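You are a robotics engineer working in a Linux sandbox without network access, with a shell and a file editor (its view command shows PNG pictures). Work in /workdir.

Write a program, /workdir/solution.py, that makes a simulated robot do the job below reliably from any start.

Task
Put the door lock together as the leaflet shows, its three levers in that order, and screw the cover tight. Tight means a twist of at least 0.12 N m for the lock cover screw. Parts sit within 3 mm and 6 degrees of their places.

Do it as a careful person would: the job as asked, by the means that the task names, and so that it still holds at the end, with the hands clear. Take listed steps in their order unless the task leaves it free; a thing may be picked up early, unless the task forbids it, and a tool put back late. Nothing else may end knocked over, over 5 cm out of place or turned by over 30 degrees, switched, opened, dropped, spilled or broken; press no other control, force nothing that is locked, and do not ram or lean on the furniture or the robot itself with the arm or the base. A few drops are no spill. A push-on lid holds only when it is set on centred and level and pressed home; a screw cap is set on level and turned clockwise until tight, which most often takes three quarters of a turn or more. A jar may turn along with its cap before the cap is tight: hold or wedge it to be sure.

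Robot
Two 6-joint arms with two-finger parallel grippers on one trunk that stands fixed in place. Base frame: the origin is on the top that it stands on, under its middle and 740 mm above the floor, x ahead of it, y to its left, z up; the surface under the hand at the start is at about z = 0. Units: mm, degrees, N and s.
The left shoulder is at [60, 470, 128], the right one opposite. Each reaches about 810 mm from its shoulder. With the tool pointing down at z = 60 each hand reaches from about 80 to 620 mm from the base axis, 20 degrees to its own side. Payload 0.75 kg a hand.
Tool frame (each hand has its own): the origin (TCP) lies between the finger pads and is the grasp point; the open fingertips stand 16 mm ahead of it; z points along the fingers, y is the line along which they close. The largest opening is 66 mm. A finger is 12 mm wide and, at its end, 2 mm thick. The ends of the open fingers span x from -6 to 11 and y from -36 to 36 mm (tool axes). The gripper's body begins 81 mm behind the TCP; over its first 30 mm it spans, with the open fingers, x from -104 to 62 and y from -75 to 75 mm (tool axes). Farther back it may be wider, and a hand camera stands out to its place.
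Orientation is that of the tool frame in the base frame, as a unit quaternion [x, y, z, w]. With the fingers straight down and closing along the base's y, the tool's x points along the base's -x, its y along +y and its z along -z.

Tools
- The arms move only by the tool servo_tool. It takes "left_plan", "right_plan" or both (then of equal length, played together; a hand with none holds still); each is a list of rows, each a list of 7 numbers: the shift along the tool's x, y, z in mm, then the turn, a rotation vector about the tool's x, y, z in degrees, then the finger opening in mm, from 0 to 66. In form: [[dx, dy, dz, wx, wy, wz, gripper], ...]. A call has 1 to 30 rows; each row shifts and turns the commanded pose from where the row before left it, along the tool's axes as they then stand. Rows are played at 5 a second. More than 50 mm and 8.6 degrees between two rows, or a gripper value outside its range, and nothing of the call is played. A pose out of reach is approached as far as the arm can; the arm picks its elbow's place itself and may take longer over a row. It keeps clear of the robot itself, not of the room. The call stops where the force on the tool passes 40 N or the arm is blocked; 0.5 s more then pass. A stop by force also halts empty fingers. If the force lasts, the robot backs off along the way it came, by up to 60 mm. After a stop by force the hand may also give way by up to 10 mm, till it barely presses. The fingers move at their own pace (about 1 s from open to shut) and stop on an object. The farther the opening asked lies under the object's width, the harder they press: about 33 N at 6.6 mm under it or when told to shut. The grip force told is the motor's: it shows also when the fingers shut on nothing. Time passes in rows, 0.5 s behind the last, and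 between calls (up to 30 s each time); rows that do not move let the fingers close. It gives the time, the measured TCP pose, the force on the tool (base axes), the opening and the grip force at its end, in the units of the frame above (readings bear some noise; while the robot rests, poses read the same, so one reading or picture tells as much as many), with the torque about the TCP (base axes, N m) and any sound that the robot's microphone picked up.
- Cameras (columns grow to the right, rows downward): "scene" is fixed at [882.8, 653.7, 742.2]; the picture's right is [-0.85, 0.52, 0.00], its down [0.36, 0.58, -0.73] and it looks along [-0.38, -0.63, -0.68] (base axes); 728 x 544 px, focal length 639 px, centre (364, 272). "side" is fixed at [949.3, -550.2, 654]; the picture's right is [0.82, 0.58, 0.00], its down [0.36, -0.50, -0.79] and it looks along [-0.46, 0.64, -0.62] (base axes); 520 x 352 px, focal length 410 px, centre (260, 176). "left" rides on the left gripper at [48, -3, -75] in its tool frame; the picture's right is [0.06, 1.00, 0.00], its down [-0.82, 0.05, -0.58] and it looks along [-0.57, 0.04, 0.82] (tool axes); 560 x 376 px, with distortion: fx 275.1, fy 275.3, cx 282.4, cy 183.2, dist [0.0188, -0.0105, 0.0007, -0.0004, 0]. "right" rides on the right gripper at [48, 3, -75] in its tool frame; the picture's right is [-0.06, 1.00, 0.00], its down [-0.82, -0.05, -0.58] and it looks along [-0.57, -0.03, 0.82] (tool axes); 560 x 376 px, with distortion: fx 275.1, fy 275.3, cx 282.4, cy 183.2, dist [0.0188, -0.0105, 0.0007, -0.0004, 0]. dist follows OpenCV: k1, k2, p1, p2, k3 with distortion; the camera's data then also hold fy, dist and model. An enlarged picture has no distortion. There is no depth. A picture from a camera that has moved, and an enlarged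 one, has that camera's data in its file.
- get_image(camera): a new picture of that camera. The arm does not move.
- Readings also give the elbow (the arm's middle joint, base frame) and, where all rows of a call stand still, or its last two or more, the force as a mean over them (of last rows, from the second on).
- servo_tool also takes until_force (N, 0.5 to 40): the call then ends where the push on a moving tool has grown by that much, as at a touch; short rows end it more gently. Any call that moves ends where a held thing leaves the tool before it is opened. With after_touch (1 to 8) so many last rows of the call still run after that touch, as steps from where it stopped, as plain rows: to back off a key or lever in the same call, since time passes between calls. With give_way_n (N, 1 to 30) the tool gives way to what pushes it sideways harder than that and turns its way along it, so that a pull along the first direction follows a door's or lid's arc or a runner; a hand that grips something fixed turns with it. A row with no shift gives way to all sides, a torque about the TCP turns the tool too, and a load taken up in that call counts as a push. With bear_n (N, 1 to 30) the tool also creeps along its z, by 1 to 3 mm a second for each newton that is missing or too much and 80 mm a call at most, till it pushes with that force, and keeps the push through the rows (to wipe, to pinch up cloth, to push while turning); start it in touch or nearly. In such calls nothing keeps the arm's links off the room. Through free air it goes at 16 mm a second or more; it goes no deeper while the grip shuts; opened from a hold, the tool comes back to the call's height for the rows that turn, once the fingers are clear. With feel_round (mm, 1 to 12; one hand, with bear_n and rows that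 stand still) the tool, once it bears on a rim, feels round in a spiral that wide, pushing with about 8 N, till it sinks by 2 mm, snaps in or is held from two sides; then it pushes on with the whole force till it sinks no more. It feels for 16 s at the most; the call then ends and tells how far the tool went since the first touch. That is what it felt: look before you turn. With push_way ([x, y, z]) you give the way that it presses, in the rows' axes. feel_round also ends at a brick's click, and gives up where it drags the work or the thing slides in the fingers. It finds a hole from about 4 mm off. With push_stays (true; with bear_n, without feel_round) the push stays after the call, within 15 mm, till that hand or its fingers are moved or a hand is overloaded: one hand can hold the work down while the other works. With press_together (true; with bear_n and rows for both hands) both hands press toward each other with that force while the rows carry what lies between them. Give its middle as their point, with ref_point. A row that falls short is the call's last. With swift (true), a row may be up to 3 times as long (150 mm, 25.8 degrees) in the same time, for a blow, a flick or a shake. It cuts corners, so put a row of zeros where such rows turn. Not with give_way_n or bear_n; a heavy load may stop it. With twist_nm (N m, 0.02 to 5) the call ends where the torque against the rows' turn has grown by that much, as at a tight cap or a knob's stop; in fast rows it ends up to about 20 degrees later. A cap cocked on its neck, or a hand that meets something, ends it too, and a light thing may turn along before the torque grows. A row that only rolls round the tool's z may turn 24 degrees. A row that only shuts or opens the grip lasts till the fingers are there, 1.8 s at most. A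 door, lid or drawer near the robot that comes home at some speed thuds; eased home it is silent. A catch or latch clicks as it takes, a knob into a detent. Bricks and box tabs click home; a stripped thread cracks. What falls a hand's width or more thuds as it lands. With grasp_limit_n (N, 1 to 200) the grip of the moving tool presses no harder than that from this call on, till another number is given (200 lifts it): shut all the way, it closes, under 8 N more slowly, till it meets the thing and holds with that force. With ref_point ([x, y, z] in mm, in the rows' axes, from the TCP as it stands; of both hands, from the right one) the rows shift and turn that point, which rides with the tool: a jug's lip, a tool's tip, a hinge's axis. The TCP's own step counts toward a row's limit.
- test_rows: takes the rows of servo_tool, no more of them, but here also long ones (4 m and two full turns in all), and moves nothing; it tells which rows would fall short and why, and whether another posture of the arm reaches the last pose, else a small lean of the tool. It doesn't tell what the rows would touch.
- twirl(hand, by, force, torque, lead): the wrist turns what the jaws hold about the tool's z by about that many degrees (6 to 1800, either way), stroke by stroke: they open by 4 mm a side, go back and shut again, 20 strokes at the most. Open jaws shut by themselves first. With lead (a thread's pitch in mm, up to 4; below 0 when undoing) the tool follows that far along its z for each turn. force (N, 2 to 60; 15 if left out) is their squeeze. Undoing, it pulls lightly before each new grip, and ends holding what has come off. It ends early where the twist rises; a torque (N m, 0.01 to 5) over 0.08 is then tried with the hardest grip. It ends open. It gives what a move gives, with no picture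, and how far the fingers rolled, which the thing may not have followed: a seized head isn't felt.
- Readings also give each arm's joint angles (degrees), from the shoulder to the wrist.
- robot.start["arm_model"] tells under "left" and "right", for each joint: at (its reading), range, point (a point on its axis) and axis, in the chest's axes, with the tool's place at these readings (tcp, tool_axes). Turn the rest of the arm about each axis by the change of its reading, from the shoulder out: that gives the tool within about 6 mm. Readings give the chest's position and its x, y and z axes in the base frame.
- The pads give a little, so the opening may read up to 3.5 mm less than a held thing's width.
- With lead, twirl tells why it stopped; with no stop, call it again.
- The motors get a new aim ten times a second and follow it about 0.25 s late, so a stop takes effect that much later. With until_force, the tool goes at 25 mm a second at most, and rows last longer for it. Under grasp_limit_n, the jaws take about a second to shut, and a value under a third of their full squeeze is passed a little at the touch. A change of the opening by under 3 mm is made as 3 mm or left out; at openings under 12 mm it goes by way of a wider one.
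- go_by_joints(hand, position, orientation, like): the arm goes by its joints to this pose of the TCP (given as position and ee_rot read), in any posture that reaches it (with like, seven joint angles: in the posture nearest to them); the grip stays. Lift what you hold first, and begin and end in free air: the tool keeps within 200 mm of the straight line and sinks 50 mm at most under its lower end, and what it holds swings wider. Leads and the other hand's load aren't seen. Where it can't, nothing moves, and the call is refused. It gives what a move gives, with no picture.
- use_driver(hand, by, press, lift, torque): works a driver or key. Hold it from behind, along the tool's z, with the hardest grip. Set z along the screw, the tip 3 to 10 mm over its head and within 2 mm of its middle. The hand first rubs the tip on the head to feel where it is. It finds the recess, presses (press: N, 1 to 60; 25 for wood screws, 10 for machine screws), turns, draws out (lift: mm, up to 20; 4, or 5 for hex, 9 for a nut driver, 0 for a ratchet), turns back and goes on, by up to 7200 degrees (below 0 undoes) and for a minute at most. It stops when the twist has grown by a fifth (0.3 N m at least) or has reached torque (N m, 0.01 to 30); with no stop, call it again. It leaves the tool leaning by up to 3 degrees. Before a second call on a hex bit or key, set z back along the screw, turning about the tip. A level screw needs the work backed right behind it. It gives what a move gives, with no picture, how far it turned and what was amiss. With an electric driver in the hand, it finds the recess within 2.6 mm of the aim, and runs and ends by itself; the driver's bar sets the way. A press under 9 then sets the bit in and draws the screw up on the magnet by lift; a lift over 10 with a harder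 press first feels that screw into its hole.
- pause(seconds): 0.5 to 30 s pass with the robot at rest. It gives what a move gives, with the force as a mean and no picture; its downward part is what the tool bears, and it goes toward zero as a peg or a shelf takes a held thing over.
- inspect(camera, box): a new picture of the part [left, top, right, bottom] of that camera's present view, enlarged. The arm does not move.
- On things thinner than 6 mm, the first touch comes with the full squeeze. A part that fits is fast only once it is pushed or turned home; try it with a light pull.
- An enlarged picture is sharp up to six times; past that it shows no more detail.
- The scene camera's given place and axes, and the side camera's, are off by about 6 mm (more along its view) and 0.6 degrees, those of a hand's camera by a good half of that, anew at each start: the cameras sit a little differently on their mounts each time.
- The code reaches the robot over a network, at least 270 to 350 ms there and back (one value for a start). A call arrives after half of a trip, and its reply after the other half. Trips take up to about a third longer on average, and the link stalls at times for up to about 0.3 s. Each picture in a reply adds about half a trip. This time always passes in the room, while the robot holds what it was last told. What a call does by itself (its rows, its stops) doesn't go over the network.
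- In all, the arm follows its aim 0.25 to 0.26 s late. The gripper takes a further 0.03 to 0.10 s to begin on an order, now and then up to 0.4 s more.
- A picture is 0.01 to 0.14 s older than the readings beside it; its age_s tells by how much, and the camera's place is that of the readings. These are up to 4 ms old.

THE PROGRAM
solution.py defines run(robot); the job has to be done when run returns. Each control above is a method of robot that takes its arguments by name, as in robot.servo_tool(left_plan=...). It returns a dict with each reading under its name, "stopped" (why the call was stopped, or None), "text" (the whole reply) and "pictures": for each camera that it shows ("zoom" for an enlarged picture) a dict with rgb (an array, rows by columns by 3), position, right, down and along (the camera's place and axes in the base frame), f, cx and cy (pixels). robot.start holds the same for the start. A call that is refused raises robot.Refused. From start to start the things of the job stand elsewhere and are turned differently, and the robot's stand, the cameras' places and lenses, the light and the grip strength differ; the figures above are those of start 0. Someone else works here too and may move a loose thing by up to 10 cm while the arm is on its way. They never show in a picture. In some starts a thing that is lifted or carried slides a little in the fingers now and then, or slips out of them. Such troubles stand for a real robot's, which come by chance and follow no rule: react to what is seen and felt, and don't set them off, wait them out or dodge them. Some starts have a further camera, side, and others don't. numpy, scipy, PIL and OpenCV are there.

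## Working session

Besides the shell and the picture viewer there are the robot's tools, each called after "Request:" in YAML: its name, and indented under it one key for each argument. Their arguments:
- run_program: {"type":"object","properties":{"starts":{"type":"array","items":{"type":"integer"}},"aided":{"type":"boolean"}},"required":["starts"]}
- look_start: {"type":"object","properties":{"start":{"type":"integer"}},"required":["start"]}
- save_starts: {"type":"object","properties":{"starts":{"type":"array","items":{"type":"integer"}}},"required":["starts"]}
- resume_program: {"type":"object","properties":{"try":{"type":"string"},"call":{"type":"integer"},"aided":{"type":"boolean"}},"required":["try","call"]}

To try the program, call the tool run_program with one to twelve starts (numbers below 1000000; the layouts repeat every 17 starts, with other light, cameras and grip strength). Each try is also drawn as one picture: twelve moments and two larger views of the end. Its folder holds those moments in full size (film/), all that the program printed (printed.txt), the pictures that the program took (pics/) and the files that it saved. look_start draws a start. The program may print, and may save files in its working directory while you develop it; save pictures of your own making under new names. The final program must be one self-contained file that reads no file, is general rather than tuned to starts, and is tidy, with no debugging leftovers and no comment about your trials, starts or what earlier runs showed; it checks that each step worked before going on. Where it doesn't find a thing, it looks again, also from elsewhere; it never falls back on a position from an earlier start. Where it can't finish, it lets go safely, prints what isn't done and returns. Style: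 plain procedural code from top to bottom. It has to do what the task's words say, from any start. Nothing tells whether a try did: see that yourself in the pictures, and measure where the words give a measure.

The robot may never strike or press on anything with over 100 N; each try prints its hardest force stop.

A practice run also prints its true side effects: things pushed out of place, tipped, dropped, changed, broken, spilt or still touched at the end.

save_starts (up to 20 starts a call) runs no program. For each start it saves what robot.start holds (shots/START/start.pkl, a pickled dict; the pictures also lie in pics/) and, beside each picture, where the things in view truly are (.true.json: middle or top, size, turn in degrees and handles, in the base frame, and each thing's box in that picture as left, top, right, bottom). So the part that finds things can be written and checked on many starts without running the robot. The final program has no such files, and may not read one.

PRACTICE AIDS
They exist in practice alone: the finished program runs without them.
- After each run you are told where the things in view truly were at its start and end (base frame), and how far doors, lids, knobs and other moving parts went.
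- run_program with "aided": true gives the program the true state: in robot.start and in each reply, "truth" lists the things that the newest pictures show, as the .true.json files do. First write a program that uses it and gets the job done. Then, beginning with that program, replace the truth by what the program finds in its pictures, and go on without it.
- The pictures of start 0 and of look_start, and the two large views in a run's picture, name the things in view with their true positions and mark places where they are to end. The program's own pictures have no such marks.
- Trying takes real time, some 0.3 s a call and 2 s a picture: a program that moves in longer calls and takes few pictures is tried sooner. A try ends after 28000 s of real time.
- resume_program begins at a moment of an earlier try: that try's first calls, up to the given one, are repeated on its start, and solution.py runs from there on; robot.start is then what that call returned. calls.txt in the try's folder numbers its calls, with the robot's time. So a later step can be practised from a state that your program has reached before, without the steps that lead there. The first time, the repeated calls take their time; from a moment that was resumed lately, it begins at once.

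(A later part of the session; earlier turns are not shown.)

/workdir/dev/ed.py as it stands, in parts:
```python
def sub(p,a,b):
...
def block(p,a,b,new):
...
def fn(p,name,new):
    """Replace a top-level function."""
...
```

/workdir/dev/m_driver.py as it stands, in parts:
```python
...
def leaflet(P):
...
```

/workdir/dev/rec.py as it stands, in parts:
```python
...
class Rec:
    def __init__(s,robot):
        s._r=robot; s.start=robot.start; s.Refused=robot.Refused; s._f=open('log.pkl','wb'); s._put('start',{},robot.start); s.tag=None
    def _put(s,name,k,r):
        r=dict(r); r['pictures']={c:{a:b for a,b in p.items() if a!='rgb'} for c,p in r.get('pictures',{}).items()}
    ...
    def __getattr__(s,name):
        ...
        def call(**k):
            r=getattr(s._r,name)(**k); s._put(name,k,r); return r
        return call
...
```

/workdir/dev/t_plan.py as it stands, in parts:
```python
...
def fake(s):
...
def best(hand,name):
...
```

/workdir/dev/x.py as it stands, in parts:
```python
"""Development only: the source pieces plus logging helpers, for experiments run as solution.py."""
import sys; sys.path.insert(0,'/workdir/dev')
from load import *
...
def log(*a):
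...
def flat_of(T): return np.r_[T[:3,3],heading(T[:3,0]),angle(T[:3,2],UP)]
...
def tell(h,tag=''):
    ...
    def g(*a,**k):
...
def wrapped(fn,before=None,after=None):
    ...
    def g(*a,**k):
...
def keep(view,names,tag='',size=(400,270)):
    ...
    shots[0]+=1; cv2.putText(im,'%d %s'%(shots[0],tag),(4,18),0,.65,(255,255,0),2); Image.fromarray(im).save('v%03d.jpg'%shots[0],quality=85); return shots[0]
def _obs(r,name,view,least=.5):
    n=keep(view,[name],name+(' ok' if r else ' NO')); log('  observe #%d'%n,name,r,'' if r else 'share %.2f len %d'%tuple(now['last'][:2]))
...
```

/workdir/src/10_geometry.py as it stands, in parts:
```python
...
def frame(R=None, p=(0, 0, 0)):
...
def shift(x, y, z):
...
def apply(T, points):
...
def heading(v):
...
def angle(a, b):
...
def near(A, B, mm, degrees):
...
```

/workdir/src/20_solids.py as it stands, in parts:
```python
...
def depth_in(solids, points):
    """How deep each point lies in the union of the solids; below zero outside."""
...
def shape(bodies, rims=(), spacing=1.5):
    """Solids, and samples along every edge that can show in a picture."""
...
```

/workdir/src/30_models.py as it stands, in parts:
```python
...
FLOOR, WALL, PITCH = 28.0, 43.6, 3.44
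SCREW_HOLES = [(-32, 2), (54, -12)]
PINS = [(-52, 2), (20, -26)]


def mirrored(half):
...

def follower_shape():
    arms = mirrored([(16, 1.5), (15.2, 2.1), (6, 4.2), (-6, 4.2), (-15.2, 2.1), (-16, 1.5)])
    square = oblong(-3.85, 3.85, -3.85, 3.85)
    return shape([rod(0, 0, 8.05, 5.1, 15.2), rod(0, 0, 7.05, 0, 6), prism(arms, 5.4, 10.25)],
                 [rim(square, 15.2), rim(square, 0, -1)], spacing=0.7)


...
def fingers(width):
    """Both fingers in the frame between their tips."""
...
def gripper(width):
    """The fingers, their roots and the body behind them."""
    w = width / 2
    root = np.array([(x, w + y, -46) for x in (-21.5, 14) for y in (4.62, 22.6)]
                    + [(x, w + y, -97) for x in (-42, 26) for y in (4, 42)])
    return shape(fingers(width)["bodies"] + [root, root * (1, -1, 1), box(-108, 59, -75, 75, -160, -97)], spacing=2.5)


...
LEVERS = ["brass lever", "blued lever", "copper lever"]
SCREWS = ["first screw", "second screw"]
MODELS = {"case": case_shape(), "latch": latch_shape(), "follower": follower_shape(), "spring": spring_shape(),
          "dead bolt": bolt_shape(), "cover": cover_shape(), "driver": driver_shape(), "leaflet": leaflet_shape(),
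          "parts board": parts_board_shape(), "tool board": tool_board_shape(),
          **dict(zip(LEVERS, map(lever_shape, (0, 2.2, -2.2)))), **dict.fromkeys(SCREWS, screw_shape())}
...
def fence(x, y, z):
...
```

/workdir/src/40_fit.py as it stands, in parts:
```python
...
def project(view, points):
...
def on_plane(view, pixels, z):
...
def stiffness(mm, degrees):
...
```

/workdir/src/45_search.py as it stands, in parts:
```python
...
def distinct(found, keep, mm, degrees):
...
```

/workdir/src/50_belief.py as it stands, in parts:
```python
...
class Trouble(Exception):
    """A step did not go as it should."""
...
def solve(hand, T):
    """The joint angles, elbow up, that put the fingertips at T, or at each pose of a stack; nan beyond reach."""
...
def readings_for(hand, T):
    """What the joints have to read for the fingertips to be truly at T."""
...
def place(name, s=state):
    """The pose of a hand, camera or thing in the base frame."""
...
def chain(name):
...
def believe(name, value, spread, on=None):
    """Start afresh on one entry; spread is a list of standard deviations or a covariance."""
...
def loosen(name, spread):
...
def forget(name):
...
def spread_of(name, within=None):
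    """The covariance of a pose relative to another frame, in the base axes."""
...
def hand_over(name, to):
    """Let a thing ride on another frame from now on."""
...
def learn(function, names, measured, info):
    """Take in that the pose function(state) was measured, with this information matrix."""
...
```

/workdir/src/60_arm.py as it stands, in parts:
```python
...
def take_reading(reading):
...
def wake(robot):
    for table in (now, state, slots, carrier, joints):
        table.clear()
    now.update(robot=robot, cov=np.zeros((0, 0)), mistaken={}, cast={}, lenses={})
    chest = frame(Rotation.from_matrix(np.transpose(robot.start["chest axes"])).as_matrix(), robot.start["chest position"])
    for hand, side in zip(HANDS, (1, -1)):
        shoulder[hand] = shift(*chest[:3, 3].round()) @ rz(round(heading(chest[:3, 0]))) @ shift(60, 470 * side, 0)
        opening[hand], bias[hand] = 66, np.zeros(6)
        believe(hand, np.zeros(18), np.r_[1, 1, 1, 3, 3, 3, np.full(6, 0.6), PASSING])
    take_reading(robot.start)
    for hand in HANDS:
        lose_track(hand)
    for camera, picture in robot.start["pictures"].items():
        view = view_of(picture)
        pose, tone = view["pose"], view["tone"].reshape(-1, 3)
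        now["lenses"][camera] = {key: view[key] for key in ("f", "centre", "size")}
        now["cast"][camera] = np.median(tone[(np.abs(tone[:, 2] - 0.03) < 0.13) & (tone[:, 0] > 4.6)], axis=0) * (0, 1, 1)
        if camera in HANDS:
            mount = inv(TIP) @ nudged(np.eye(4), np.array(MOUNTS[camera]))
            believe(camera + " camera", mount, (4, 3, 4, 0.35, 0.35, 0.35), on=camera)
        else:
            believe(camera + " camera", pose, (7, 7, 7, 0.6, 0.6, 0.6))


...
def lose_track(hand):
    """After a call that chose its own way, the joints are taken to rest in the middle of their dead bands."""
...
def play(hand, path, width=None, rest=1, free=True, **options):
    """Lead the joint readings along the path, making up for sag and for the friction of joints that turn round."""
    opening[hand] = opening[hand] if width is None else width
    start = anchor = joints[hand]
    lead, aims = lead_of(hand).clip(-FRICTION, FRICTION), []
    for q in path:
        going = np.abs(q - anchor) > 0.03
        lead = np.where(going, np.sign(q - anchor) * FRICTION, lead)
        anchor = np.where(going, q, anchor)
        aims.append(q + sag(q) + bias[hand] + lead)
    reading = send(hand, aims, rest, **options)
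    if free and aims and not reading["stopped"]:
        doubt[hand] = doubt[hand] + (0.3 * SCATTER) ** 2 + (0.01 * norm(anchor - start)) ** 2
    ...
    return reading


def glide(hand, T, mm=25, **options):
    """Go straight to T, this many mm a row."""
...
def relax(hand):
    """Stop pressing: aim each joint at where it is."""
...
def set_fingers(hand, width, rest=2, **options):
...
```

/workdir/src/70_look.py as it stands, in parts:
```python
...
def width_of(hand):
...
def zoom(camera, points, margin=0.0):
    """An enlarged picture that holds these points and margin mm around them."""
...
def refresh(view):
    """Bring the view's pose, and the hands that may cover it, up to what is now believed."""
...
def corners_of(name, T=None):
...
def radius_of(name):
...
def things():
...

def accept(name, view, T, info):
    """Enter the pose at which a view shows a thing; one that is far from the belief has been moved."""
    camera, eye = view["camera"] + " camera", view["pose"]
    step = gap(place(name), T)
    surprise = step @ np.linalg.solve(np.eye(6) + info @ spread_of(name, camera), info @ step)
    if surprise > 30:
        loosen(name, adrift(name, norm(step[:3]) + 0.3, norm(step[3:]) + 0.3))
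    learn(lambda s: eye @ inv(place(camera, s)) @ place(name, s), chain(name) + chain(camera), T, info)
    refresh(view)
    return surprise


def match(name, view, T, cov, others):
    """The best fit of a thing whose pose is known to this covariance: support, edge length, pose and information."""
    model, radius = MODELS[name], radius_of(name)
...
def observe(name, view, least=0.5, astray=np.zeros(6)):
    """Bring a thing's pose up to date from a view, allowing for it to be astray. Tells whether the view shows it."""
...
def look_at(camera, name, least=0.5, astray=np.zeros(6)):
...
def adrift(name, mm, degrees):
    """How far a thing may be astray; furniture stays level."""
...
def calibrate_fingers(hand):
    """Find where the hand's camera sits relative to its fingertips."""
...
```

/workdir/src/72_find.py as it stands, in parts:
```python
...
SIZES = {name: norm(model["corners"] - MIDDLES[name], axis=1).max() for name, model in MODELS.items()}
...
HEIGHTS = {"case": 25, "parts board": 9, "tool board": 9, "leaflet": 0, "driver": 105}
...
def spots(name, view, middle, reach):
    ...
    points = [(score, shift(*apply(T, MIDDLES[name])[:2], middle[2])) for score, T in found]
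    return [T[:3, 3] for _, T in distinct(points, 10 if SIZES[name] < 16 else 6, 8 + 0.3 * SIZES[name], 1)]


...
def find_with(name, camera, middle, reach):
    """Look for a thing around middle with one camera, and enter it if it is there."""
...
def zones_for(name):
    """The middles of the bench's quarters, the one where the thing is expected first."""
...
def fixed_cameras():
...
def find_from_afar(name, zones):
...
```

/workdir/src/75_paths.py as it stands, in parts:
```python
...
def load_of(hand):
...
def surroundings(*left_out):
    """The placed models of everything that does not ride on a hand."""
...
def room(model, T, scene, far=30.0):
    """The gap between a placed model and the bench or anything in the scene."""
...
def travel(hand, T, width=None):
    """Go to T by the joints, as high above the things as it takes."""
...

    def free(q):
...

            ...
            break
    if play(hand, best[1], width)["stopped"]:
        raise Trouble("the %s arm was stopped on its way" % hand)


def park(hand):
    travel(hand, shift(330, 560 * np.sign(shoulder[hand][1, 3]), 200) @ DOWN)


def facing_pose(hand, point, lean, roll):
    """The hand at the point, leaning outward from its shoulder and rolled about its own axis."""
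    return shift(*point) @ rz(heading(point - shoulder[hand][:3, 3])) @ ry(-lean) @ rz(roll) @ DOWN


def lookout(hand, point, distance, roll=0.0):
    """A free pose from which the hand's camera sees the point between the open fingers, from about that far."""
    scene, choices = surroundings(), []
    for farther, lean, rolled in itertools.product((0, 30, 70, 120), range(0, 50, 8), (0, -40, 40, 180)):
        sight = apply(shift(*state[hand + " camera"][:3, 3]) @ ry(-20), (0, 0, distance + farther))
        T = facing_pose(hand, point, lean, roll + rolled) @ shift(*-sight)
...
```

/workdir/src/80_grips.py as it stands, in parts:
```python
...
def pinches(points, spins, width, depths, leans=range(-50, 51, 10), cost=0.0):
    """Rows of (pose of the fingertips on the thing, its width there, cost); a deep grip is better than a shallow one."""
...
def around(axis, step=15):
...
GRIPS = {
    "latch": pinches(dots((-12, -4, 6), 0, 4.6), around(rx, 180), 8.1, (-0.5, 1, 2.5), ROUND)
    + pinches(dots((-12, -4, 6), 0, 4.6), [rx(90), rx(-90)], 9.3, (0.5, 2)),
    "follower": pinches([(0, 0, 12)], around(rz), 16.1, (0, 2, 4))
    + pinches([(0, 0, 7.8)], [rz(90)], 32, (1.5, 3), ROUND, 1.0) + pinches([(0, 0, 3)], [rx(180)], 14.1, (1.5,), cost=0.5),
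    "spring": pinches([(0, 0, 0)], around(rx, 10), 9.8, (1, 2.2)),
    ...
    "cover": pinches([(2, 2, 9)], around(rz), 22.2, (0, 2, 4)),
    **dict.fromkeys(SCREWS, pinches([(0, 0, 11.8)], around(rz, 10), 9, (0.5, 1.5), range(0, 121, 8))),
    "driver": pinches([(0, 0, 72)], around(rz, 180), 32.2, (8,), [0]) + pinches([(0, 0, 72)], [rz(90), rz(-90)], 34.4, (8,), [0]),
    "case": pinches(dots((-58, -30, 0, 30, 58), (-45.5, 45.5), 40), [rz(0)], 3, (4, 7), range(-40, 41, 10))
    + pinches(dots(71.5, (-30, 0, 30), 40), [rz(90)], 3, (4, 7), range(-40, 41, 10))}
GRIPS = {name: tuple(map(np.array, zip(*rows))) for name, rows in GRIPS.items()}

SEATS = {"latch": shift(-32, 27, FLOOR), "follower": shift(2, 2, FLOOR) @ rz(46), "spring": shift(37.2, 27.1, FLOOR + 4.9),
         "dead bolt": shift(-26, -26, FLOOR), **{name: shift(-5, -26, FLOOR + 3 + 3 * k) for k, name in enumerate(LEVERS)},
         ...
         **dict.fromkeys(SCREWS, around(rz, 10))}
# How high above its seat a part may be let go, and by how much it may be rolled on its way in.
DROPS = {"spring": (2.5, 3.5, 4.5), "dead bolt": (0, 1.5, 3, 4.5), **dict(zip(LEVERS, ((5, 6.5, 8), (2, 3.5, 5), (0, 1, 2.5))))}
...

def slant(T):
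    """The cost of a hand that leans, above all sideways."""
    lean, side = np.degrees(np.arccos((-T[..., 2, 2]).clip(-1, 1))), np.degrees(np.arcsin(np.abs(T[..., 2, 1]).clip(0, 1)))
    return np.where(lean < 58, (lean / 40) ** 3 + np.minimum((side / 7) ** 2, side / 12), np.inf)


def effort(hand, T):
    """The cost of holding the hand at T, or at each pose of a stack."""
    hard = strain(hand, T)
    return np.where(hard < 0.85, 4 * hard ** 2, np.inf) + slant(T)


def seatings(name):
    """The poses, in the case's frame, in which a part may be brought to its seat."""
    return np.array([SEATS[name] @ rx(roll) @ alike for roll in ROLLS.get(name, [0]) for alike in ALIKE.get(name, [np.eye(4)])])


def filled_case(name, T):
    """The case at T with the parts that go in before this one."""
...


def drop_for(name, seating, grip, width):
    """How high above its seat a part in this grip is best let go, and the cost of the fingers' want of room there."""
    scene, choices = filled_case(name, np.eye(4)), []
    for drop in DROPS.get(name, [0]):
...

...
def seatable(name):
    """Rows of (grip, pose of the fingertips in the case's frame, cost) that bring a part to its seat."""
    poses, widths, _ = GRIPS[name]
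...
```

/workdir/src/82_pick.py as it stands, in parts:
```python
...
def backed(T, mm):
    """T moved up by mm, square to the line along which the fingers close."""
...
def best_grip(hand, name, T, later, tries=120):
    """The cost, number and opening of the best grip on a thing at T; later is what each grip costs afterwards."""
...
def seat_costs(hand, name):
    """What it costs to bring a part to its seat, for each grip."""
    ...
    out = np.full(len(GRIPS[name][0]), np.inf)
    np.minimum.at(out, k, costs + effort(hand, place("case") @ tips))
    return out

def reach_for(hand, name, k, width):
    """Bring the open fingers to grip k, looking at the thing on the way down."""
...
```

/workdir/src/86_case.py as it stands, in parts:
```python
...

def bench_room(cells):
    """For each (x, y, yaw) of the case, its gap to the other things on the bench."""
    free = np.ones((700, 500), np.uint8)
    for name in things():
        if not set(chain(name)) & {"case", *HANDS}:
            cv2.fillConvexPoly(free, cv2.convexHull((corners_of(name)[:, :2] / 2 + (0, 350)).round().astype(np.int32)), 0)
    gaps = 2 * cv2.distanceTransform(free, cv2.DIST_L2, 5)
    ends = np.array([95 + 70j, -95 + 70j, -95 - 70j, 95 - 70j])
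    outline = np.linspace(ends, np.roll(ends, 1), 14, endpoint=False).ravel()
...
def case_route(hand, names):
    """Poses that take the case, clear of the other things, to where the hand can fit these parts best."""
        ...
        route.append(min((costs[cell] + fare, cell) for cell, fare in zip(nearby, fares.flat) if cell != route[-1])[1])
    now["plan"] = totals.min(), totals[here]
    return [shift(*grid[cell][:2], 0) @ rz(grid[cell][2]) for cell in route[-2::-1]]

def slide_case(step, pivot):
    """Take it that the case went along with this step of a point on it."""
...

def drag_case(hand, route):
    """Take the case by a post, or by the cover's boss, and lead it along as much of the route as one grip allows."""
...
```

```bash
cd /workdir
python - <<'E'
import sys; sys.path.insert(0,'dev')
from ed import *
# --- models: camera on the gripper
sub('src/30_models.py','''    return shape(fingers(width)["bodies"] + [root, root * (1, -1, 1), box(-108, 59, -75, 75, -160, -97)], spacing=2.5)''',
'''    return shape(fingers(width)["bodies"] + [root, root * (1, -1, 1), BODY, box(34, 62, -22, 22, -100, -82)], spacing=2.5)''')
sub('src/30_models.py','''"""The fingers, their roots and the body behind them."""''','''"""The fingers, their roots, the body behind them and its camera."""''')
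sub('src/30_models.py','''PINS = [(-52, 2), (20, -26)]
''','''PINS = [(-52, 2), (20, -26)]
BODY = box(-108, 59, -75, 75, -160, -97)
''')
# --- arm: every stop is a trouble
sub('src/60_arm.py','''            lose_track(hand)
            return reading
''','''            lose_track(hand)
            raise Trouble("the %s arm was stopped: %s" % (hand, reading["stopped"]))
''')
sub('src/60_arm.py','''if free and aims and not reading["stopped"]:''','''if free and aims:''')
fn('src/60_arm.py','settle','''
def settle(hand, T, across, height, degrees=1.0, tries=8, free=True):
    """The joints stick and slip: go for T again until the fingertips are there within these bounds."""
    for left in range(tries, -1, -1):
        miss = gap(tip(hand), T)
        ease = 1 if left > tries / 2 else 1.5
        if norm(miss[:2]) < across * ease and abs(miss[2]) < height * ease and norm(miss[3:]) < degrees * ease:
            return True
        if left:
            glide(hand, T, 10, free=free)
    return False
''')
sub('src/60_arm.py','mistaken={}, cast={}, lenses={})','mistaken={}, missed={}, cast={}, lenses={})')
sub('src/75_paths.py','''    if play(hand, best[1], width)["stopped"]:
        raise Trouble("the %s arm was stopped on its way" % hand)
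''','''    play(hand, best[1], width)
''')
fn('src/70_look.py','accept','''
def accept(name, view, T, info):
    """Enter the pose at which a view shows a thing; one that is far from the belief has been moved."""
    camera, eye = view["camera"] + " camera", view["pose"]
    depth = np.r_[T[:3, 3] - eye[:3, 3], 0, 0, 0] * 0.005
    flaws = (np.outer(depth, depth) + inv(stiffness(0.06, 0.15))) * (400 if name == "leaflet" else 1)
    info, step = np.linalg.solve(np.eye(6) + info @ flaws, info), gap(place(name), T)
    surprise = step @ np.linalg.solve(np.eye(6) + info @ spread_of(name, camera), info @ step)
    if surprise > 30:
        loosen(name, adrift(name, norm(step[:3]) + 0.3, norm(step[3:]) + 0.3))
    learn(lambda s: eye @ inv(place(camera, s)) @ place(name, s), chain(name) + chain(camera), T, info)
    refresh(view)
    return surprise
''')
sub('src/60_arm.py','''pose, (7, 7, 7, 0.6, 0.6, 0.6))''','''pose, np.outer(sight, sight) + inv(stiffness(6, 0.6)))''')
sub('src/60_arm.py','''        else:
            believe(camera''','''        else:
            sight = np.r_[12 * pose[:3, 2], 0, 0, 0]
            believe(camera''')
# --- grips
block('src/80_grips.py','    **dict.fromkeys(SCREWS, pinches','    "case": pinches','''    **dict.fromkeys(SCREWS, pinches([(0, 0, 11.8)], around(rz, 10), 9, (0.5, 1.5), range(0, 121, 8))
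                    + pinches([(0, 0, 4.5)], around(rz, 10), 4.8, (1,), range(120, 171, 10), 0.5)),
    "driver": [(T @ shift(TIP[0, 3], 0, 0), *rest) for T, *rest in pinches([(0, 0, 72)], around(rz, 180), 32.2, (8,), [0])]
    + pinches([(0, 0, 72)], around(rz), 33.3, (4,), range(20, 91, 10), 1.0),
''')
block('src/80_grips.py','SEATS = {','# How high','''FROM_BEHIND = np.where(np.arange(len(GRIPS["driver"][0])) < 4, 0, np.inf)

PARTS = ["latch", "follower", "spring", "dead bolt", *LEVERS, "cover", *SCREWS]
SEATS = {"latch": shift(-32, 27, FLOOR + 0.7), "follower": shift(2, 2, FLOOR) @ rz(46), "spring": shift(37.2, 27.1, FLOOR + 4.9),
         "dead bolt": shift(-26, -26, FLOOR), **{name: shift(-5, -26, FLOOR + 3 + 3 * k) for k, name in enumerate(LEVERS)},
         "cover": shift(0, 0, WALL + 0.2), **{name: shift(x, y, 42.8) for name, (x, y) in zip(SCREWS, SCREW_HOLES)},
         "driver": shift(60, 75, 9.5) @ rz(90)}
BASES = {**dict.fromkeys(PARTS, "case"), "driver": "tool board"}
ALIKE = {"follower": around(rz, 180), "spring": [a @ b for a in around(rz, 180) for b in around(rx, 10)],
         **dict.fromkeys(SCREWS + ["driver"], around(rz, 10))}
''')
fn('src/80_grips.py','slant','''
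def slant(T):
    """The cost of a hand that leans, above all sideways or with its camera low."""
    lean, side = np.degrees(np.arccos((-T[..., 2, 2]).clip(-1, 1))), np.degrees(np.arcsin(np.abs(T[..., 2, 1]).clip(0, 1)))
    return np.where(lean < 58, (lean / 40) ** 3 + np.minimum((side / 7) ** 2, side / 12) + T[..., 2, 0].clip(None, 0) ** 2, np.inf)


def body_room(T):
    """The gap between the corners of the gripper's body and the bench or the leaflet."""
    points = np.vstack([BODY, fence(83, 75, -97) - (25, 0, 0)]) @ np.swapaxes(T[..., :3, :3], -1, -2) + T[..., None, :3, 3]
    if "leaflet" not in state:
        return points[..., 2].min(-1)
    return np.minimum(points[..., 2], -depth_in(MODELS["leaflet"]["solids"], apply(inv(place("leaflet")), points))).min(-1)
''')
sub('src/80_grips.py','np.where(hard < 0.85, 4 * hard ** 2, np.inf)','np.where((hard < 0.85) & (body_room(T) > 12), 4 * hard ** 2, np.inf)')
sub('src/80_grips.py','''"""The poses, in the case's frame, in which a part may be brought to its seat."""''','''"""The poses, in its base's frame, in which a thing may be brought to its seat."""''')
fn('src/80_grips.py','filled_case','''
def around_seat(name):
    """A thing's base with the parts that go in before it, in the base's frame."""
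    before = PARTS[:PARTS.index(name)] if name in PARTS else []
    return [(MODELS[other], SEATS.get(other, np.eye(4)), radius_of(other)) for other in [BASES[name]] + before]
''')
sub('src/80_grips.py','filled_case(name, np.eye(4))','around_seat(name)')
sub('src/80_grips.py',"fingertips in the case's frame, cost) that bring a part to its seat","fingertips in the base's frame, cost) that bring a thing to its seat")
sub('src/82_pick.py','place("case") @ tips','place(BASES[name]) @ tips')
block('src/82_pick.py','def reach_for',None,'''def insist(camera, name, least, astray=np.zeros(6)):
    if not look_at(camera, name, least, astray):
        now["missed"][name] = place(name)[:3, 3]
        raise Trouble("the %s is not where it was" % name)


def reach_for(hand, name, k, width):
    """Bring the open fingers to grip k, looking at the thing on the way down."""
    def pose():
        return place(name) @ GRIPS[name][0][k]
    planned = pose()
    travel(hand, backed(planned, 45), 66)
    insist(hand, name, 0.5, adrift(name, 3, 4))
    if not near(planned, pose(), 30, 12):
        raise Trouble("the %s lies otherwise than it seemed" % name)
    glide(hand, backed(pose(), 16), 15, width=width)
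    settle(hand, backed(pose(), 14), 2.5, 4, 2)
    insist(hand, name, 0.42, adrift(name, 1.5, 2))
    glide(hand, backed(pose(), 2), 6)
    settle(hand, pose(), 1.2, 0.7, 1.2, 12)


def grasp(hand, name, k):
    """Shut the fingers on the thing."""
    width = set_fingers(hand, 0, 3)
    if not -4.5 < width - GRIPS[name][1][k] < 2.5:
        loosen(name, adrift(name, 3, 8))
        raise Trouble("the fingers did not get hold of the %s" % name)


def pick(hand, name, k, width):
    reach_for(hand, name, k, width)
    grasp(hand, name, k)
    axis = place(name)[:3, 2]
    way = 55 * axis if name == "driver" and axis[2] > 0.9 else 35 * UP
    hand_over(name, hand)
    loosen(name, (0.8, 1.2, 0.8, 2, 2, 3))
    glide(hand, shift(*way) @ tip(hand), 8, free=False)
    check_load(hand, name)


def check_load(hand, name):
    """See how the thing now lies in the fingers."""
    loosen(name, (0.3, 0.1, 0.3, 0.3, 1, 0.3))
    if width_of(hand) < 0.5 or not any(look_at(hand, name, 0.38, adrift(name, *astray)) for astray in ((2, 4), (6, 14))):
        raise Trouble("the %s is not in the fingers as it should be" % name)


def let_go(hand, width, onto=None):
    """Open the fingers without a jerk and draw them up."""
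    relax(hand)
    load = load_of(hand)
    if load:
        hand_over(load, onto)
        loosen(load, (0.8, 0.8, 1.5, 2, 2, 2))
    set_fingers(hand, min(width, 66), 3)
    start = tip(hand)
    play(hand, [readings_for(hand, backed(start, mm)) for mm in (4, 8, 13, 20, 30, 42)], free=False)
''')
E
cat > src/83_regrasp.py <<'E'
# ---------------------------------------------------------------- putting a thing down to take it anew

YAWS = np.array(around(rz))
# Pairs of an attitude in which a thing may be let go on the bench, and the one in which it then comes to rest.
TOPPLES = [(rx(roll), rx(0)) for roll in (0, -20, 20, -40, 40, -55, 55)] + [(ry(pitch), rx(0)) for pitch in (-20, 20, -68, 68)]
RESTS = {
    "follower": TOPPLES[:3] + [(rx(side * roll), rx(side * 90)) for side in (-1, 1) for roll in (90, 105)],
    "spring": [(T, T) for T in around(rx, 10)], "cover": TOPPLES[:1],
    "driver": [(rx(98) @ T, rx(98) @ T) for T in around(rz)],
    **dict.fromkeys(["latch", "dead bolt", *LEVERS], TOPPLES),
    **dict.fromkeys(SCREWS, [(rx(tilt) @ T, rx(76) @ T) for T in around(rz, 10) for tilt in (56, 76, 110)])}
TOLL = 3.0


def gaps_on_bench(points, names):
    """How far these points, given as complex numbers, are from the footprints of the named things."""
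    free = np.ones((700, 500), np.uint8)
    for name in names:
        cv2.fillConvexPoly(free, cv2.convexHull((corners_of(name)[:, :2] / 2 + (0, 350)).round().astype(np.int32)), 0)
    gaps = 2 * cv2.distanceTransform(free, cv2.DIST_L2, 5)
    return gaps[(points.imag / 2 + 350).round().astype(int).clip(0, 699), (points.real / 2).round().astype(int).clip(0, 499)]


def free_spot(hand, name):
    """A bare place on the bench or a board, near the thing, where the hand can lean in any direction."""
    points = (np.arange(280, 571, 10)[:, None] + 1j * np.arange(-500, 501, 10)).ravel()
    others = [other for other in things() if other != name and carrier[other] not in HANDS]
    tall = [other for other in others if corners_of(other)[:, 2].max() > 40]
    costs = ((SIZES[name] + 30 - gaps_on_bench(points, others)).clip(0) * 8 + (150 - gaps_on_bench(points, tall)).clip(0)
             + np.abs(np.abs(points - complex(*shoulder[hand][:2, 3])) - 360) + 0.2 * np.abs(points - complex(*place(name)[:2, 3])))
    return shift(points[costs.argmin()].real, points[costs.argmin()].imag, 0)


def on_bench(name, attitude):
    T = attitude @ shift(*-MIDDLES[name])
    return shift(0, 0, -corners_of(name, T)[:, 2].min()) @ T


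def spot_costs(hand, name, spot, attitude, grips, widths):
    """The cost, by yaw and grip, of holding a thing on the spot; and by grip, how high it has to be for the fingers' sake."""
    tips = on_bench(name, attitude) @ grips
    drops = (0.8 - tips[:, 2, 3] + 5 * np.abs(tips[:, 2, 0]) + (widths / 2 + 5) * np.abs(tips[:, 2, 1])).clip(0)
    costs, good = np.full((len(YAWS), len(grips)), np.inf), (slant(tips) < 7) & (drops < 7)
    costs[:, good] = effort(hand, spot @ YAWS[:, None] @ tips[good])
    return costs, drops


def put_costs(hand, name, spot, later, grips, widths):
    """The cost, by way of resting, yaw and grip, of putting a thing down and taking it again; and the drops."""
    poses, spans, extra = GRIPS[name]
    useful, rows = np.isfinite(later), []
    for attitude, rest in RESTS[name]:
        costs, drops = spot_costs(hand, name, spot, attitude, grips, widths)
        if np.isfinite(costs).any():
            again, lifts = spot_costs(hand, name, spot, rest, poses[useful], spans[useful])
            costs += (again + (extra + later)[useful] + np.where(lifts > 0, np.inf, 0)).min(1, initial=np.inf)[:, None]
        rows.append((costs + TOLL + drops / 3 + norm(gap(attitude, rest)) / 40, drops))
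    return tuple(map(np.array, zip(*rows)))


def detour_costs(hand, name, spot, later):
    """What each grip costs afterwards, if the thing may be put down once more on its way."""
    return np.minimum(later, put_costs(hand, name, spot, later, *GRIPS[name][:2])[0].min((0, 1)))


def put_plan(hand, name, spot, later):
    """The cost and pose of the best way to put down a thing as it lies in the fingers."""
    grip, scene = inv(state[name]), surroundings(name)
    costs, drops = (table[..., 0] for table in put_costs(hand, name, spot, later, grip[None], np.array([width_of(hand)])))
    for way, yaw in zip(*np.unravel_index(np.argsort(costs, axis=None)[:40], costs.shape)):
        T = shift(0, 0, drops[way] + 0.5) @ spot @ YAWS[yaw] @ on_bench(name, RESTS[name][way][0])
        if costs[way, yaw] < np.inf and room(gripper(width_of(hand) + 6), shift(0, 0, 4) @ T @ grip, scene) > 3:
            return costs[way, yaw], T
    return np.inf, None


def put_down(hand, name, T):
    """Set the held thing on the bench at T, and see where it comes to rest."""
    goal = T @ inv(state[name])
    travel(hand, shift(0, 0, 25) @ goal)
    glide(hand, shift(0, 0, 3) @ goal, 8)
    settle(hand, goal, 5, 1, 3, free=False)
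    let_go(hand, width_of(hand) + 8)
    now["missed"][name] = place(name)[:3, 3]
E
cat > src/84_seat.py <<'E'
# ---------------------------------------------------------------- bringing a thing to its seat

# The height above its seat at which a thing first meets its base, and how far off its seat it may be left.
ENTRIES = {"latch": 15, "follower": 4.6, "spring": 12.3, "dead bolt": 22, **dict(zip(LEVERS, (19, 16, 13))), "cover": 6.2,
           **dict.fromkeys(SCREWS, 3.4), "driver": 36}
SLACK = {"latch": (1.8, 3), "follower": (1.5, 4), "spring": (2.4, 5), "dead bolt": (1.6, 3), **dict.fromkeys(LEVERS, (1.6, 3.5)),
         "cover": (1.3, 1.2), **dict.fromkeys(SCREWS, (1.6, 14)), "driver": (8, 14)}


def seat_plan(hand, name, options):
    """The cost, pose and drop of the best of these ways to seat a thing as it lies in the fingers."""
    grip = inv(state[name])
    costs, choices = effort(hand, place(BASES[name]) @ options @ grip), []
    for i in np.argsort(costs)[:4]:
        cost, drop = drop_for(name, options[i], grip, width_of(hand) + 1)
        choices.append((costs[i] + cost, options[i], drop))
    return min(choices, key=lambda item: item[0])


def look_at_seat(hand, name):
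    """See the held thing and the base under it in the same light."""
    base = BASES[name]
    check_load(hand, name)
    loosen(base, adrift(base, 0.2, 0.1))
    seat = corners_of(name, place(base) @ SEATS[name])
    view = zoom(hand, np.vstack([seat, corners_of("case")[8:16]]), 10) if base == "case" else zoom(hand, seat, 40)
    seen = [observe(other, view, 0.42, adrift(other, 1, 1)) for other in [base] + ["cover"] * (name in SCREWS)]
    if not any(seen):
        now["missed"][base] = place(base)[:3, 3]
        raise Trouble("the %s is not where it was" % base)
    if name in SCREWS:
        look_from_afar(name, "cover")


def look_from_afar(*names):
    """See these things together with each fixed camera."""
    for camera in fixed_cameras():
        view = zoom(camera, np.vstack([corners_of(name) for name in names]), 8)
        for name in names[::-1]:
            observe(name, view, 0.55)


def sink(hand, goal, drop):
    """Lower the thing in short steps, bearing lightly and steering where it catches."""
    push, caught = np.zeros(3), 0
    while caught < 7:
        left = tip(hand)[2, 3] - goal(drop)[2, 3]
        if left < 0.7:
            break
        play(hand, [readings_for(hand, shift(*push) @ goal(drop + max(left - 3.5, -0.3)))], free=False)
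        miss = gap(tip(hand), goal(drop))
        if left + miss[2] > 0.8:
            push, caught = push / 2, 0
        else:
            push, caught = (push + np.r_[0.7 * miss[:2], -1.2]).clip(-4, 4), caught + 1


def insert(hand, name, seating, drop):
    def goal(height):
        return place(BASES[name]) @ shift(0, 0, height) @ seating @ inv(state[name])
    travel(hand, goal(ENTRIES[name] + 16))
    look_at_seat(hand, name)
    for _ in range(5):
        glide(hand, goal(ENTRIES[name] + 5), 6, free=False)
        look_at_seat(hand, name)
        settle(hand, goal(ENTRIES[name] + 2.5), 0.7, 1.5, 0.6, 10)
        sink(hand, goal, drop)
        look_at_seat(hand, name)
        if gap(goal(drop), tip(hand))[2] < 1.5:
            break
    else:
        raise Trouble("the %s does not go down into its seat" % name)
    if name in ("latch", "spring", "dead bolt"):
        settle(hand, goal(drop + 0.3), 0.8, 1.5, 2, 6, free=False)
    let_go(hand, width_of(hand) + 5, BASES[name])


def seat_error(name):
    """How far a thing is from its seat, in mm and degrees; round things may be spun."""
    T, seat = inv(place(BASES[name])) @ place(name), SEATS[name]
    if name in SCREWS + ["driver"]:
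        return norm((T - seat)[:3, 3].clip((-np.inf, -np.inf, 0))), angle(T[:3, 2], UP)
    if name == "spring":
        return norm((T - seat)[:3, 3]), 90 - abs(90 - angle(T[:3, 0], seat[:3, 0]))
    return norm((T - seat)[:3, 3]), min(norm(gap(T, seat @ alike)[3:]) for alike in ALIKE.get(name, [np.eye(4)]))


def seated(name):
    return name in state and all(np.less(seat_error(name), SLACK[name]))


def review(hand, name):
    """Look, with open fingers, at how a thing has come to rest on its base."""
    set_fingers(hand, 66, 4)
    look_at(hand, BASES[name], 0.42, adrift(BASES[name], 1, 1))
    insist(hand, name, 0.42, adrift(name, 2, 5))
    if not seated(name) or name in SCREWS:
        look_from_afar(name, BASES[name])
E
```

```text
(no output)
```

```bash
cd /workdir && python - <<'E'
import sys; sys.path.insert(0,'dev')
from ed import *
fn('src/86_case.py','bench_room','''
def bench_room(cells):
    """For each (x, y, yaw) of the case, its gap to the other things on the bench."""
    ends = np.array([95 + 70j, -95 + 70j, -95 - 70j, 95 - 70j])
    outline = np.linspace(ends, np.roll(ends, 1), 14, endpoint=False).ravel()
    points = cells[:, :1] + 1j * cells[:, 1:2] + outline * np.exp(1j * np.radians(cells[:, 2:]))
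    return gaps_on_bench(points, [name for name in things() if not set(chain(name)) & {"case", *HANDS}]).min(1)
''')
sub('src/86_case.py','''    now["plan"] = totals.min(), totals[here]
''','')
block('src/86_case.py','def drag_case',None,'''def case_grip(hand, handle, route):
    """The cost, number and opening of the best grip for leading the case along the route."""
    T = place("case")
    grips = inv(T) @ place(handle) @ GRIPS[handle][0]
    step = gap(T, route[min(5, len(route) - 1)])
    spin, arms = 65 * np.radians(step[5]), grips[:, :3, 3] @ T[:3, :3].T
    twist = np.abs(65 * spin - np.cross(arms, step[:3])[:, 2]) / np.hypot(norm(step[:2]), spin)
    efforts = np.array([effort(hand, pose @ grips) for pose in route[:14]])
    return best_grip(hand, handle, place(handle), 2 * efforts.clip(0, 6).mean(0) + efforts[:4].max(0) / 4 + twist / 20)


def drag_case(hand, handle, k, width, route):
    """Lead the case along as much of the route as one grip allows."""
    reach_for(hand, handle, k, width)
    grasp(hand, handle, k)
    grip, unloaded, stuck = inv(place("case")) @ place(handle) @ GRIPS[handle][0][k], bias[hand], 0
    try:
        while route and stuck < 4:
            T, start = place("case"), tip(hand)
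            left = np.array([norm(gap(T, pose) * (1, 1, 0, 0, 0, 1.5)) for pose in route])
            route = route[left.argmin():]
            stuck = 0 if left.argmin() else stuck + 1
            if len(route) == 1 and left.min() < 6:
                break
            ahead = route[min(2, len(route) - 1)]
            goal = ahead @ inv(T) @ start
            goal = frame((rz(gap(start, goal)[5] + heading(start[:2, 1]) - heading((T @ grip)[:2, 1])) @ T @ grip)[:3, :3],
                         np.r_[goal[:2, 3], (T @ grip)[2, 3]])
            if effort(hand, goal) == np.inf or room(gripper(width_of(hand)), goal, surroundings(*PARTS, "case")) < 3:
                break
            doubt[hand] = 3 * SCATTER ** 2
            glide(hand, goal, 8)
            slide_case(gap(start, tip(hand)), start[:3, 3])
            if not any(look_at(camera, "case", 0.45) for camera in fixed_cameras() + [hand]):
                break
    finally:
        bias[hand] = unloaded
        let_go(hand, width)
        loosen("case", (1.5, 1.5, 0, 0, 0, 1.5))
    insist(hand, "case", 0.42, adrift("case", 3, 3))


def bring_case(hand, names):
    """Move the case, by a wall or by the cover's boss, until the hand can fit these things with ease."""
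    handle = "cover" if seated("cover") else "case"
    for _ in range(6):
        route = case_route(hand, names)
        if not route:
            return
        grips = {mover: case_grip(mover, handle, route) for mover in HANDS}
        mover = min(HANDS, key=lambda mover: grips[mover][0] + 2 * (mover != hand))
        if grips[mover][0] == np.inf:
            return
        make_way_for(mover)
        drag_case(mover, handle, *grips[mover][1:], route)
''')
fn('src/75_paths.py','park','''
def park(hand):
    T = shift(330, 560 * np.sign(shoulder[hand][1, 3]), 200) @ DOWN
    if not near(tip(hand), T, 30, 15):
        travel(hand, T)


def make_way_for(hand):
    park(HANDS[hand == "left"])


def nearer_hand(point):
    return min(HANDS, key=lambda hand: norm(point[:2] - shoulder[hand][:2, 3]))
''')
sub('src/72_find.py','''    return [T[:3, 3] for _, T in distinct(points, 10 if SIZES[name] < 16 else 6, 8 + 0.3 * SIZES[name], 1)]
''','''    points = [T[:3, 3] for _, T in distinct(points, 10 if SIZES[name] < 16 else 6, 8 + 0.3 * SIZES[name], 1)]
    if name in HEIGHTS or "case" not in state:
        return points
    higher = [on_plane(view, project(view, point), 36) for point in points]
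    return [high if (np.abs(apply(inv(place("case")), high)[:2]) < (95, 70)).all() else low for low, high in zip(points, higher)]
''')
E
cat > src/78_locate.py <<'E'
# ---------------------------------------------------------------- looking until a thing is found


def look_over(point, distance=230):
    """Bring the nearer hand's camera over a point."""
    hand = nearer_hand(point)
    make_way_for(hand)
    travel(hand, lookout(hand, point, distance), None if load_of(hand) else 66)
    return hand


def find_from_close_by(name, point, reach):
    try:
        hand = look_over(np.r_[point[:2], 15], 330 if name in FURNITURE else 230)
    except Trouble:
        return False
    return find_with(name, hand, point, reach)


def locate(name):
    """Find a thing that is unknown or was missed: around its last place, then all over the bench, from afar and from close by."""
    if name in state and name not in now["missed"]:
        return
    last = now["missed"].pop(name, None)
    if name not in FURNITURE:
        forget(name)
    if last is not None:
        if find_from_close_by(name, last, 125):
            return
        now["mistaken"].setdefault(name, []).append(last)
    for hand in HANDS:
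        park(hand)
    zones = zones_for(name)
    if find_from_afar(name, zones if last is None else [last] + zones):
        return
    if any(find_from_close_by(name, zone + (x, y, 0), 110) for zone in zones for x in (-90, 70) for y in (-80, 80)):
        return
    now["missed"][name] = zones[0] if last is None else last
    raise Trouble("the %s is nowhere to be seen" % name)


def survey():
    """Calibrate the hands' cameras and learn where everything lies."""
    for hand in HANDS:
        park(hand)
        calibrate_fingers(hand)
    for name in ["case", "parts board", "tool board", "leaflet", "driver", "cover", *LEVERS[::-1], "dead bolt", "latch",
                 "follower", "spring", *SCREWS]:
        find_from_afar(name, zones_for(name)[:3 if name in FURNITURE else 1])
    for name in ("tool board", "case", "parts board"):
        locate(name)
        insist(look_over(place(name)[:3, 3] + 20 * UP), name, 0.36)
E
cat > src/88_drive.py <<'E'
# ---------------------------------------------------------------- the screwdriver


def over_screw(hand, screw, height):
    """The hand upright, with the driver's tip this high over the screw's head."""
    head = apply(place(screw), (0, 0, 14)) + height * UP
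    return facing_pose(hand, head, 0, 0) @ shift(*-state["driver"][:3, 3])


def aim_driver(hand, screw):
    travel(hand, over_screw(hand, screw, 25))
    for height in (14, 5):
        check_load(hand, "driver")
        look_at(hand, "cover", 0.42, adrift("cover", 1, 1))
        look_at(hand, screw, 0.5, adrift(screw, 1.5, 3))
        look_from_afar("driver", screw, "cover")
        settle(hand, over_screw(hand, screw, height), 0.7, 1.2, 0.8, 10)


def tighten(hand, screw):
    aim_driver(hand, screw)
    reading = take_reading(now["robot"].use_driver(hand=hand, by=7200, press=10, lift=4, torque=0.2))
    lose_track(hand)
    return reading
E
cat > src/90_run.py <<'E'
# ---------------------------------------------------------------- the job


def hand_for(name):
    if name not in state:
        return "left" if name in ("cover", "driver", *SCREWS) else "right"
    return nearer_hand((2 * place(name) + place("case"))[:3, 3] / 3)


def bring_in(hand, name):
    """Pick a thing up and seat it; where no grip serves for both, put it down so that it lies better."""
    spot, plans = free_spot(hand, name), [seat_costs(hand, name)]
    cost, k, width = best_grip(hand, name, place(name), plans[0])
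    while cost > len(plans) * TOLL + 1.5 and len(plans) < 4:
        plans.append(detour_costs(hand, name, spot, plans[-1]))
        cost, k, width = best_grip(hand, name, place(name), plans[-1])
    if cost == np.inf:
        now["missed"][name] = place(name)[:3, 3]
        raise Trouble("the %s hand finds no grip on the %s" % (hand, name))
    pick(hand, name, k, width)
    cost, seating, drop = seat_plan(hand, name, seatings(name))
    detour, T = put_plan(hand, name, spot, plans[-2:][0]) if cost > TOLL else (np.inf, None)
    if detour < cost:
        put_down(hand, name, T)
    elif cost == np.inf:
        raise Trouble("the %s cannot be seated as it lies in the fingers" % name)
    else:
        insert(hand, name, seating, drop)
        review(hand, name)


def fit_part(name):
    locate("case")
    locate(name)
    if not seated(name):
        hand = hand_for(name)
        bring_case(hand, [other for other in PARTS[PARTS.index(name):] if hand_for(other) == hand])
        make_way_for(hand)
        bring_in(hand, name)
    return name not in now["missed"] and seated(name)


def recover():
    """After a trouble, set down what a hand still holds and bring both hands clear."""
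    for hand in HANDS:
        load = load_of(hand)
        if load and width_of(hand) < 0.5:
            now["missed"][load] = place(load)[:3, 3]
            forget(load)
        elif load:
            glide(hand, shift(0, 0, max(75 - corners_of(load)[:, 2].min(), 0)) @ tip(hand), 8, free=False)
            set_aside(hand, load)
        if not load_of(hand) and tip(hand)[2, 3] < 90:
            let_go(hand, max(width_of(hand) + 6, opening[hand]))


def set_aside(hand, name):
    """Put the held thing down on a free spot, in any way that the hand can."""
    spot = free_spot(hand, name)
    T = put_plan(hand, name, spot, np.zeros(len(GRIPS[name][0])))[1]
    if T is None:
        T = spot @ on_bench(name, frame(place(name)[:3, :3]))
        T = shift(0, 0, max(2 - apply(T @ inv(state[name]), gripper(width_of(hand))["corners"])[:, 2].min(), 0)) @ T
    put_down(hand, name, T)


def persist(step, name, tries=8):
    """Repeat a step until it tells that its work is done."""
    reason = "it did not come right"
    for _ in range(tries):
        try:
            recover()
            if step(name):
                return
        except (Trouble, now["robot"].Refused) as trouble:
            reason = trouble
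    raise Trouble("%s: %s" % (name, reason))
E
python - <<'E'
import sys; sys.path.insert(0,'/workdir/dev')
from ed import *
block('dev/x.py','def _obs',None,'''def _obs(r,name,view,*a,**k):
    n=keep(view,[name],name+(' ok' if r else ' NO')); log('  observe #%d'%n,name,view['camera'],r,'' if r else 'share %.2f len %d'%tuple(now['last'][:2]))
wrapped('match',after=lambda r,*a,**k: now.__setitem__('last',r))
wrapped('observe',after=_obs)
wrapped('enter',after=lambda r,name,view,*a: log('ENTER #%d'%keep(view,[name],'enter '+name),name,view['camera'],flat_of(place(name))))
_calls=[0]
wrapped('send',after=lambda r,*a,**k: _calls.__setitem__(0,_calls[0]+1))
wrapped('settle',before=lambda *a,**k: now.__setitem__('c0',_calls[0]),after=lambda r,hand,T,*a,**k: log('  settle',r,'calls',_calls[0]-now['c0'],gap(tip(hand),T)))
wrapped('grasp',after=lambda r,hand,*a: tell(hand,'  grasp'))
wrapped('best_grip',after=lambda r,hand,name,T,*a,**k: log('best_grip',hand,name,r,'lean %.0f'%angle((T@GRIPS[name][0][r[1]])[:3,2],-UP),GRIPS[name][0][r[1]][:3,3]))
def seat_err(name):
    return min((gap(SEATS[name]@a,inv(place(BASES[name]))@place(name)) for a in ALIKE.get(name,[np.eye(4)])),key=lambda g:norm(g[3:]))
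def _play(r,hand,path,*a,**k):
    if now.get('insink') and load_of(hand): log('     sink',now['insink'],seat_err(now['insink']),'F',np.array(r[hand+'_contact_force']))
wrapped('play',after=_play)
wrapped('sink',before=lambda hand,*a: now.__setitem__('insink',load_of(hand)),after=lambda r,*a: now.pop('insink'))
wrapped('slide_case',after=lambda r,step,pivot: log('   drag step',step[[0,1,5]],'case',flat_of(place('case'))[[0,1,3]],'F',np.array(now['reading'][now['hand']+'_contact_force'])))
wrapped('drag_case',before=lambda hand,handle,k,w,route: (now.__setitem__('hand',hand),log('DRAG',hand,handle,flat_of(place('case'))[[0,1,3]],'->',flat_of(route[-1])[[0,1,3]],len(route))),after=lambda r,*a: log('DRAGGED',flat_of(place('case'))[[0,1,3]]))
wrapped('seat_plan',after=lambda r,hand,name,*a: log('seat_plan',name,'cost %.2f drop %.1f lean %.0f'%(r[0],r[2],angle((r[1]@inv(state[name]))[:3,2],-UP))))
wrapped('put_plan',after=lambda r,hand,name,*a: log('put_plan',name,'cost %.2f'%r[0],r[1] is not None and flat_of(r[1])))
wrapped('put_down',before=lambda hand,name,T: log('PUT DOWN',name,flat_of(T)))
wrapped('look_at_seat',after=lambda r,hand,name: log('  at seat',name,seat_err(name)))
wrapped('review',after=lambda r,hand,name: log('REVIEW',name,seated(name),seat_err(name)))
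wrapped('locate',before=lambda name: (name not in state or name in now['missed']) and log('LOCATE',name,now['missed'].get(name)))
for _n in ('fit_part','recover','survey'): wrapped(_n)
TABLES=('state','slots','carrier','shoulder','joints','opening','command','bias','doubt')
def checkpoint(tag):
    n=now['robot'].n
    pickle.dump(({k:v for k,v in now.items() if k!='robot'},{t:getattr(_l,t) for t in TABLES},n),open('cp_%s.pkl'%tag.replace(' ','_'),'wb')); log('CHECKPOINT',tag,'call',n,'cpu %.0f'%time.process_time())
def restore(robot,run,tag):
    a,b,n=pickle.load(open('/workdir/runs/%s/cp_%s.pkl'%(run,tag),'rb')); now.update(a,robot=robot); robot.n=n
    for t in TABLES: getattr(_l,t).update(b[t])
''')
sub('dev/rec.py','s.tag=None\n','s.tag=None; s.n=0\n')
sub('dev/rec.py','r=getattr(s._r,name)(**k); s._put','s.n+=1; r=getattr(s._r,name)(**k); s._put')
E
cat > solution.py <<'E'
import sys; sys.path.insert(0,'/workdir/dev')
from x import *
def run(robot):
    robot=rec.Rec(robot); wake(robot); survey(); checkpoint('survey')
    try:
        for name in PARTS[7:]:
            log('====',name); persist(fit_part,name,3); checkpoint(name)
        h='left'
        c,k,w=best_grip(h,'driver',place('driver'),FROM_BEHIND); pick(h,'driver',k,w); log('in hand',state['driver'][:3,2:].T); checkpoint('driver')
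        for s in SCREWS:
            log(tighten(h,s)['text']); look_from_afar('driver',s,'cover'); log(s,seat_err(s),state['driver'][:3,2:].T)
        insert(h,'driver',SEATS['driver'],0); review(h,'driver')
    except Trouble as e:
        log('TROUBLE',e); recover()
    for h in HANDS: park(h)
E
python -c "
import sys; sys.path.insert(0,'dev')
from x import *
from t_plan import fake
import time
fake(0)
for n in SCREWS+['cover','driver']:
    t=time.time(); later=seat_costs('left',n); print(n,len(later),np.isfinite(later).sum(),time.time()-t)
    spot=free_spot('left',n); d=detour_costs('left',n,spot,later); print(spot[:3,3],np.isfinite(d).sum(),time.time()-t)
"; rm -f log.txt
```

```text
first screw 2736 864 2.6871798038482666
[420. 500.   0.] 2520 8.494845151901245
second screw 2736 1008 2.84841251373291
[420. 500.   0.] 2592 8.675798654556274
cover 1584 412 1.7940847873687744
[300. 500.   0.] 1456 1.9581215381622314
driver 388 196 0.27869272232055664
[390. 500.   0.] 388 0.4450035095214844
```

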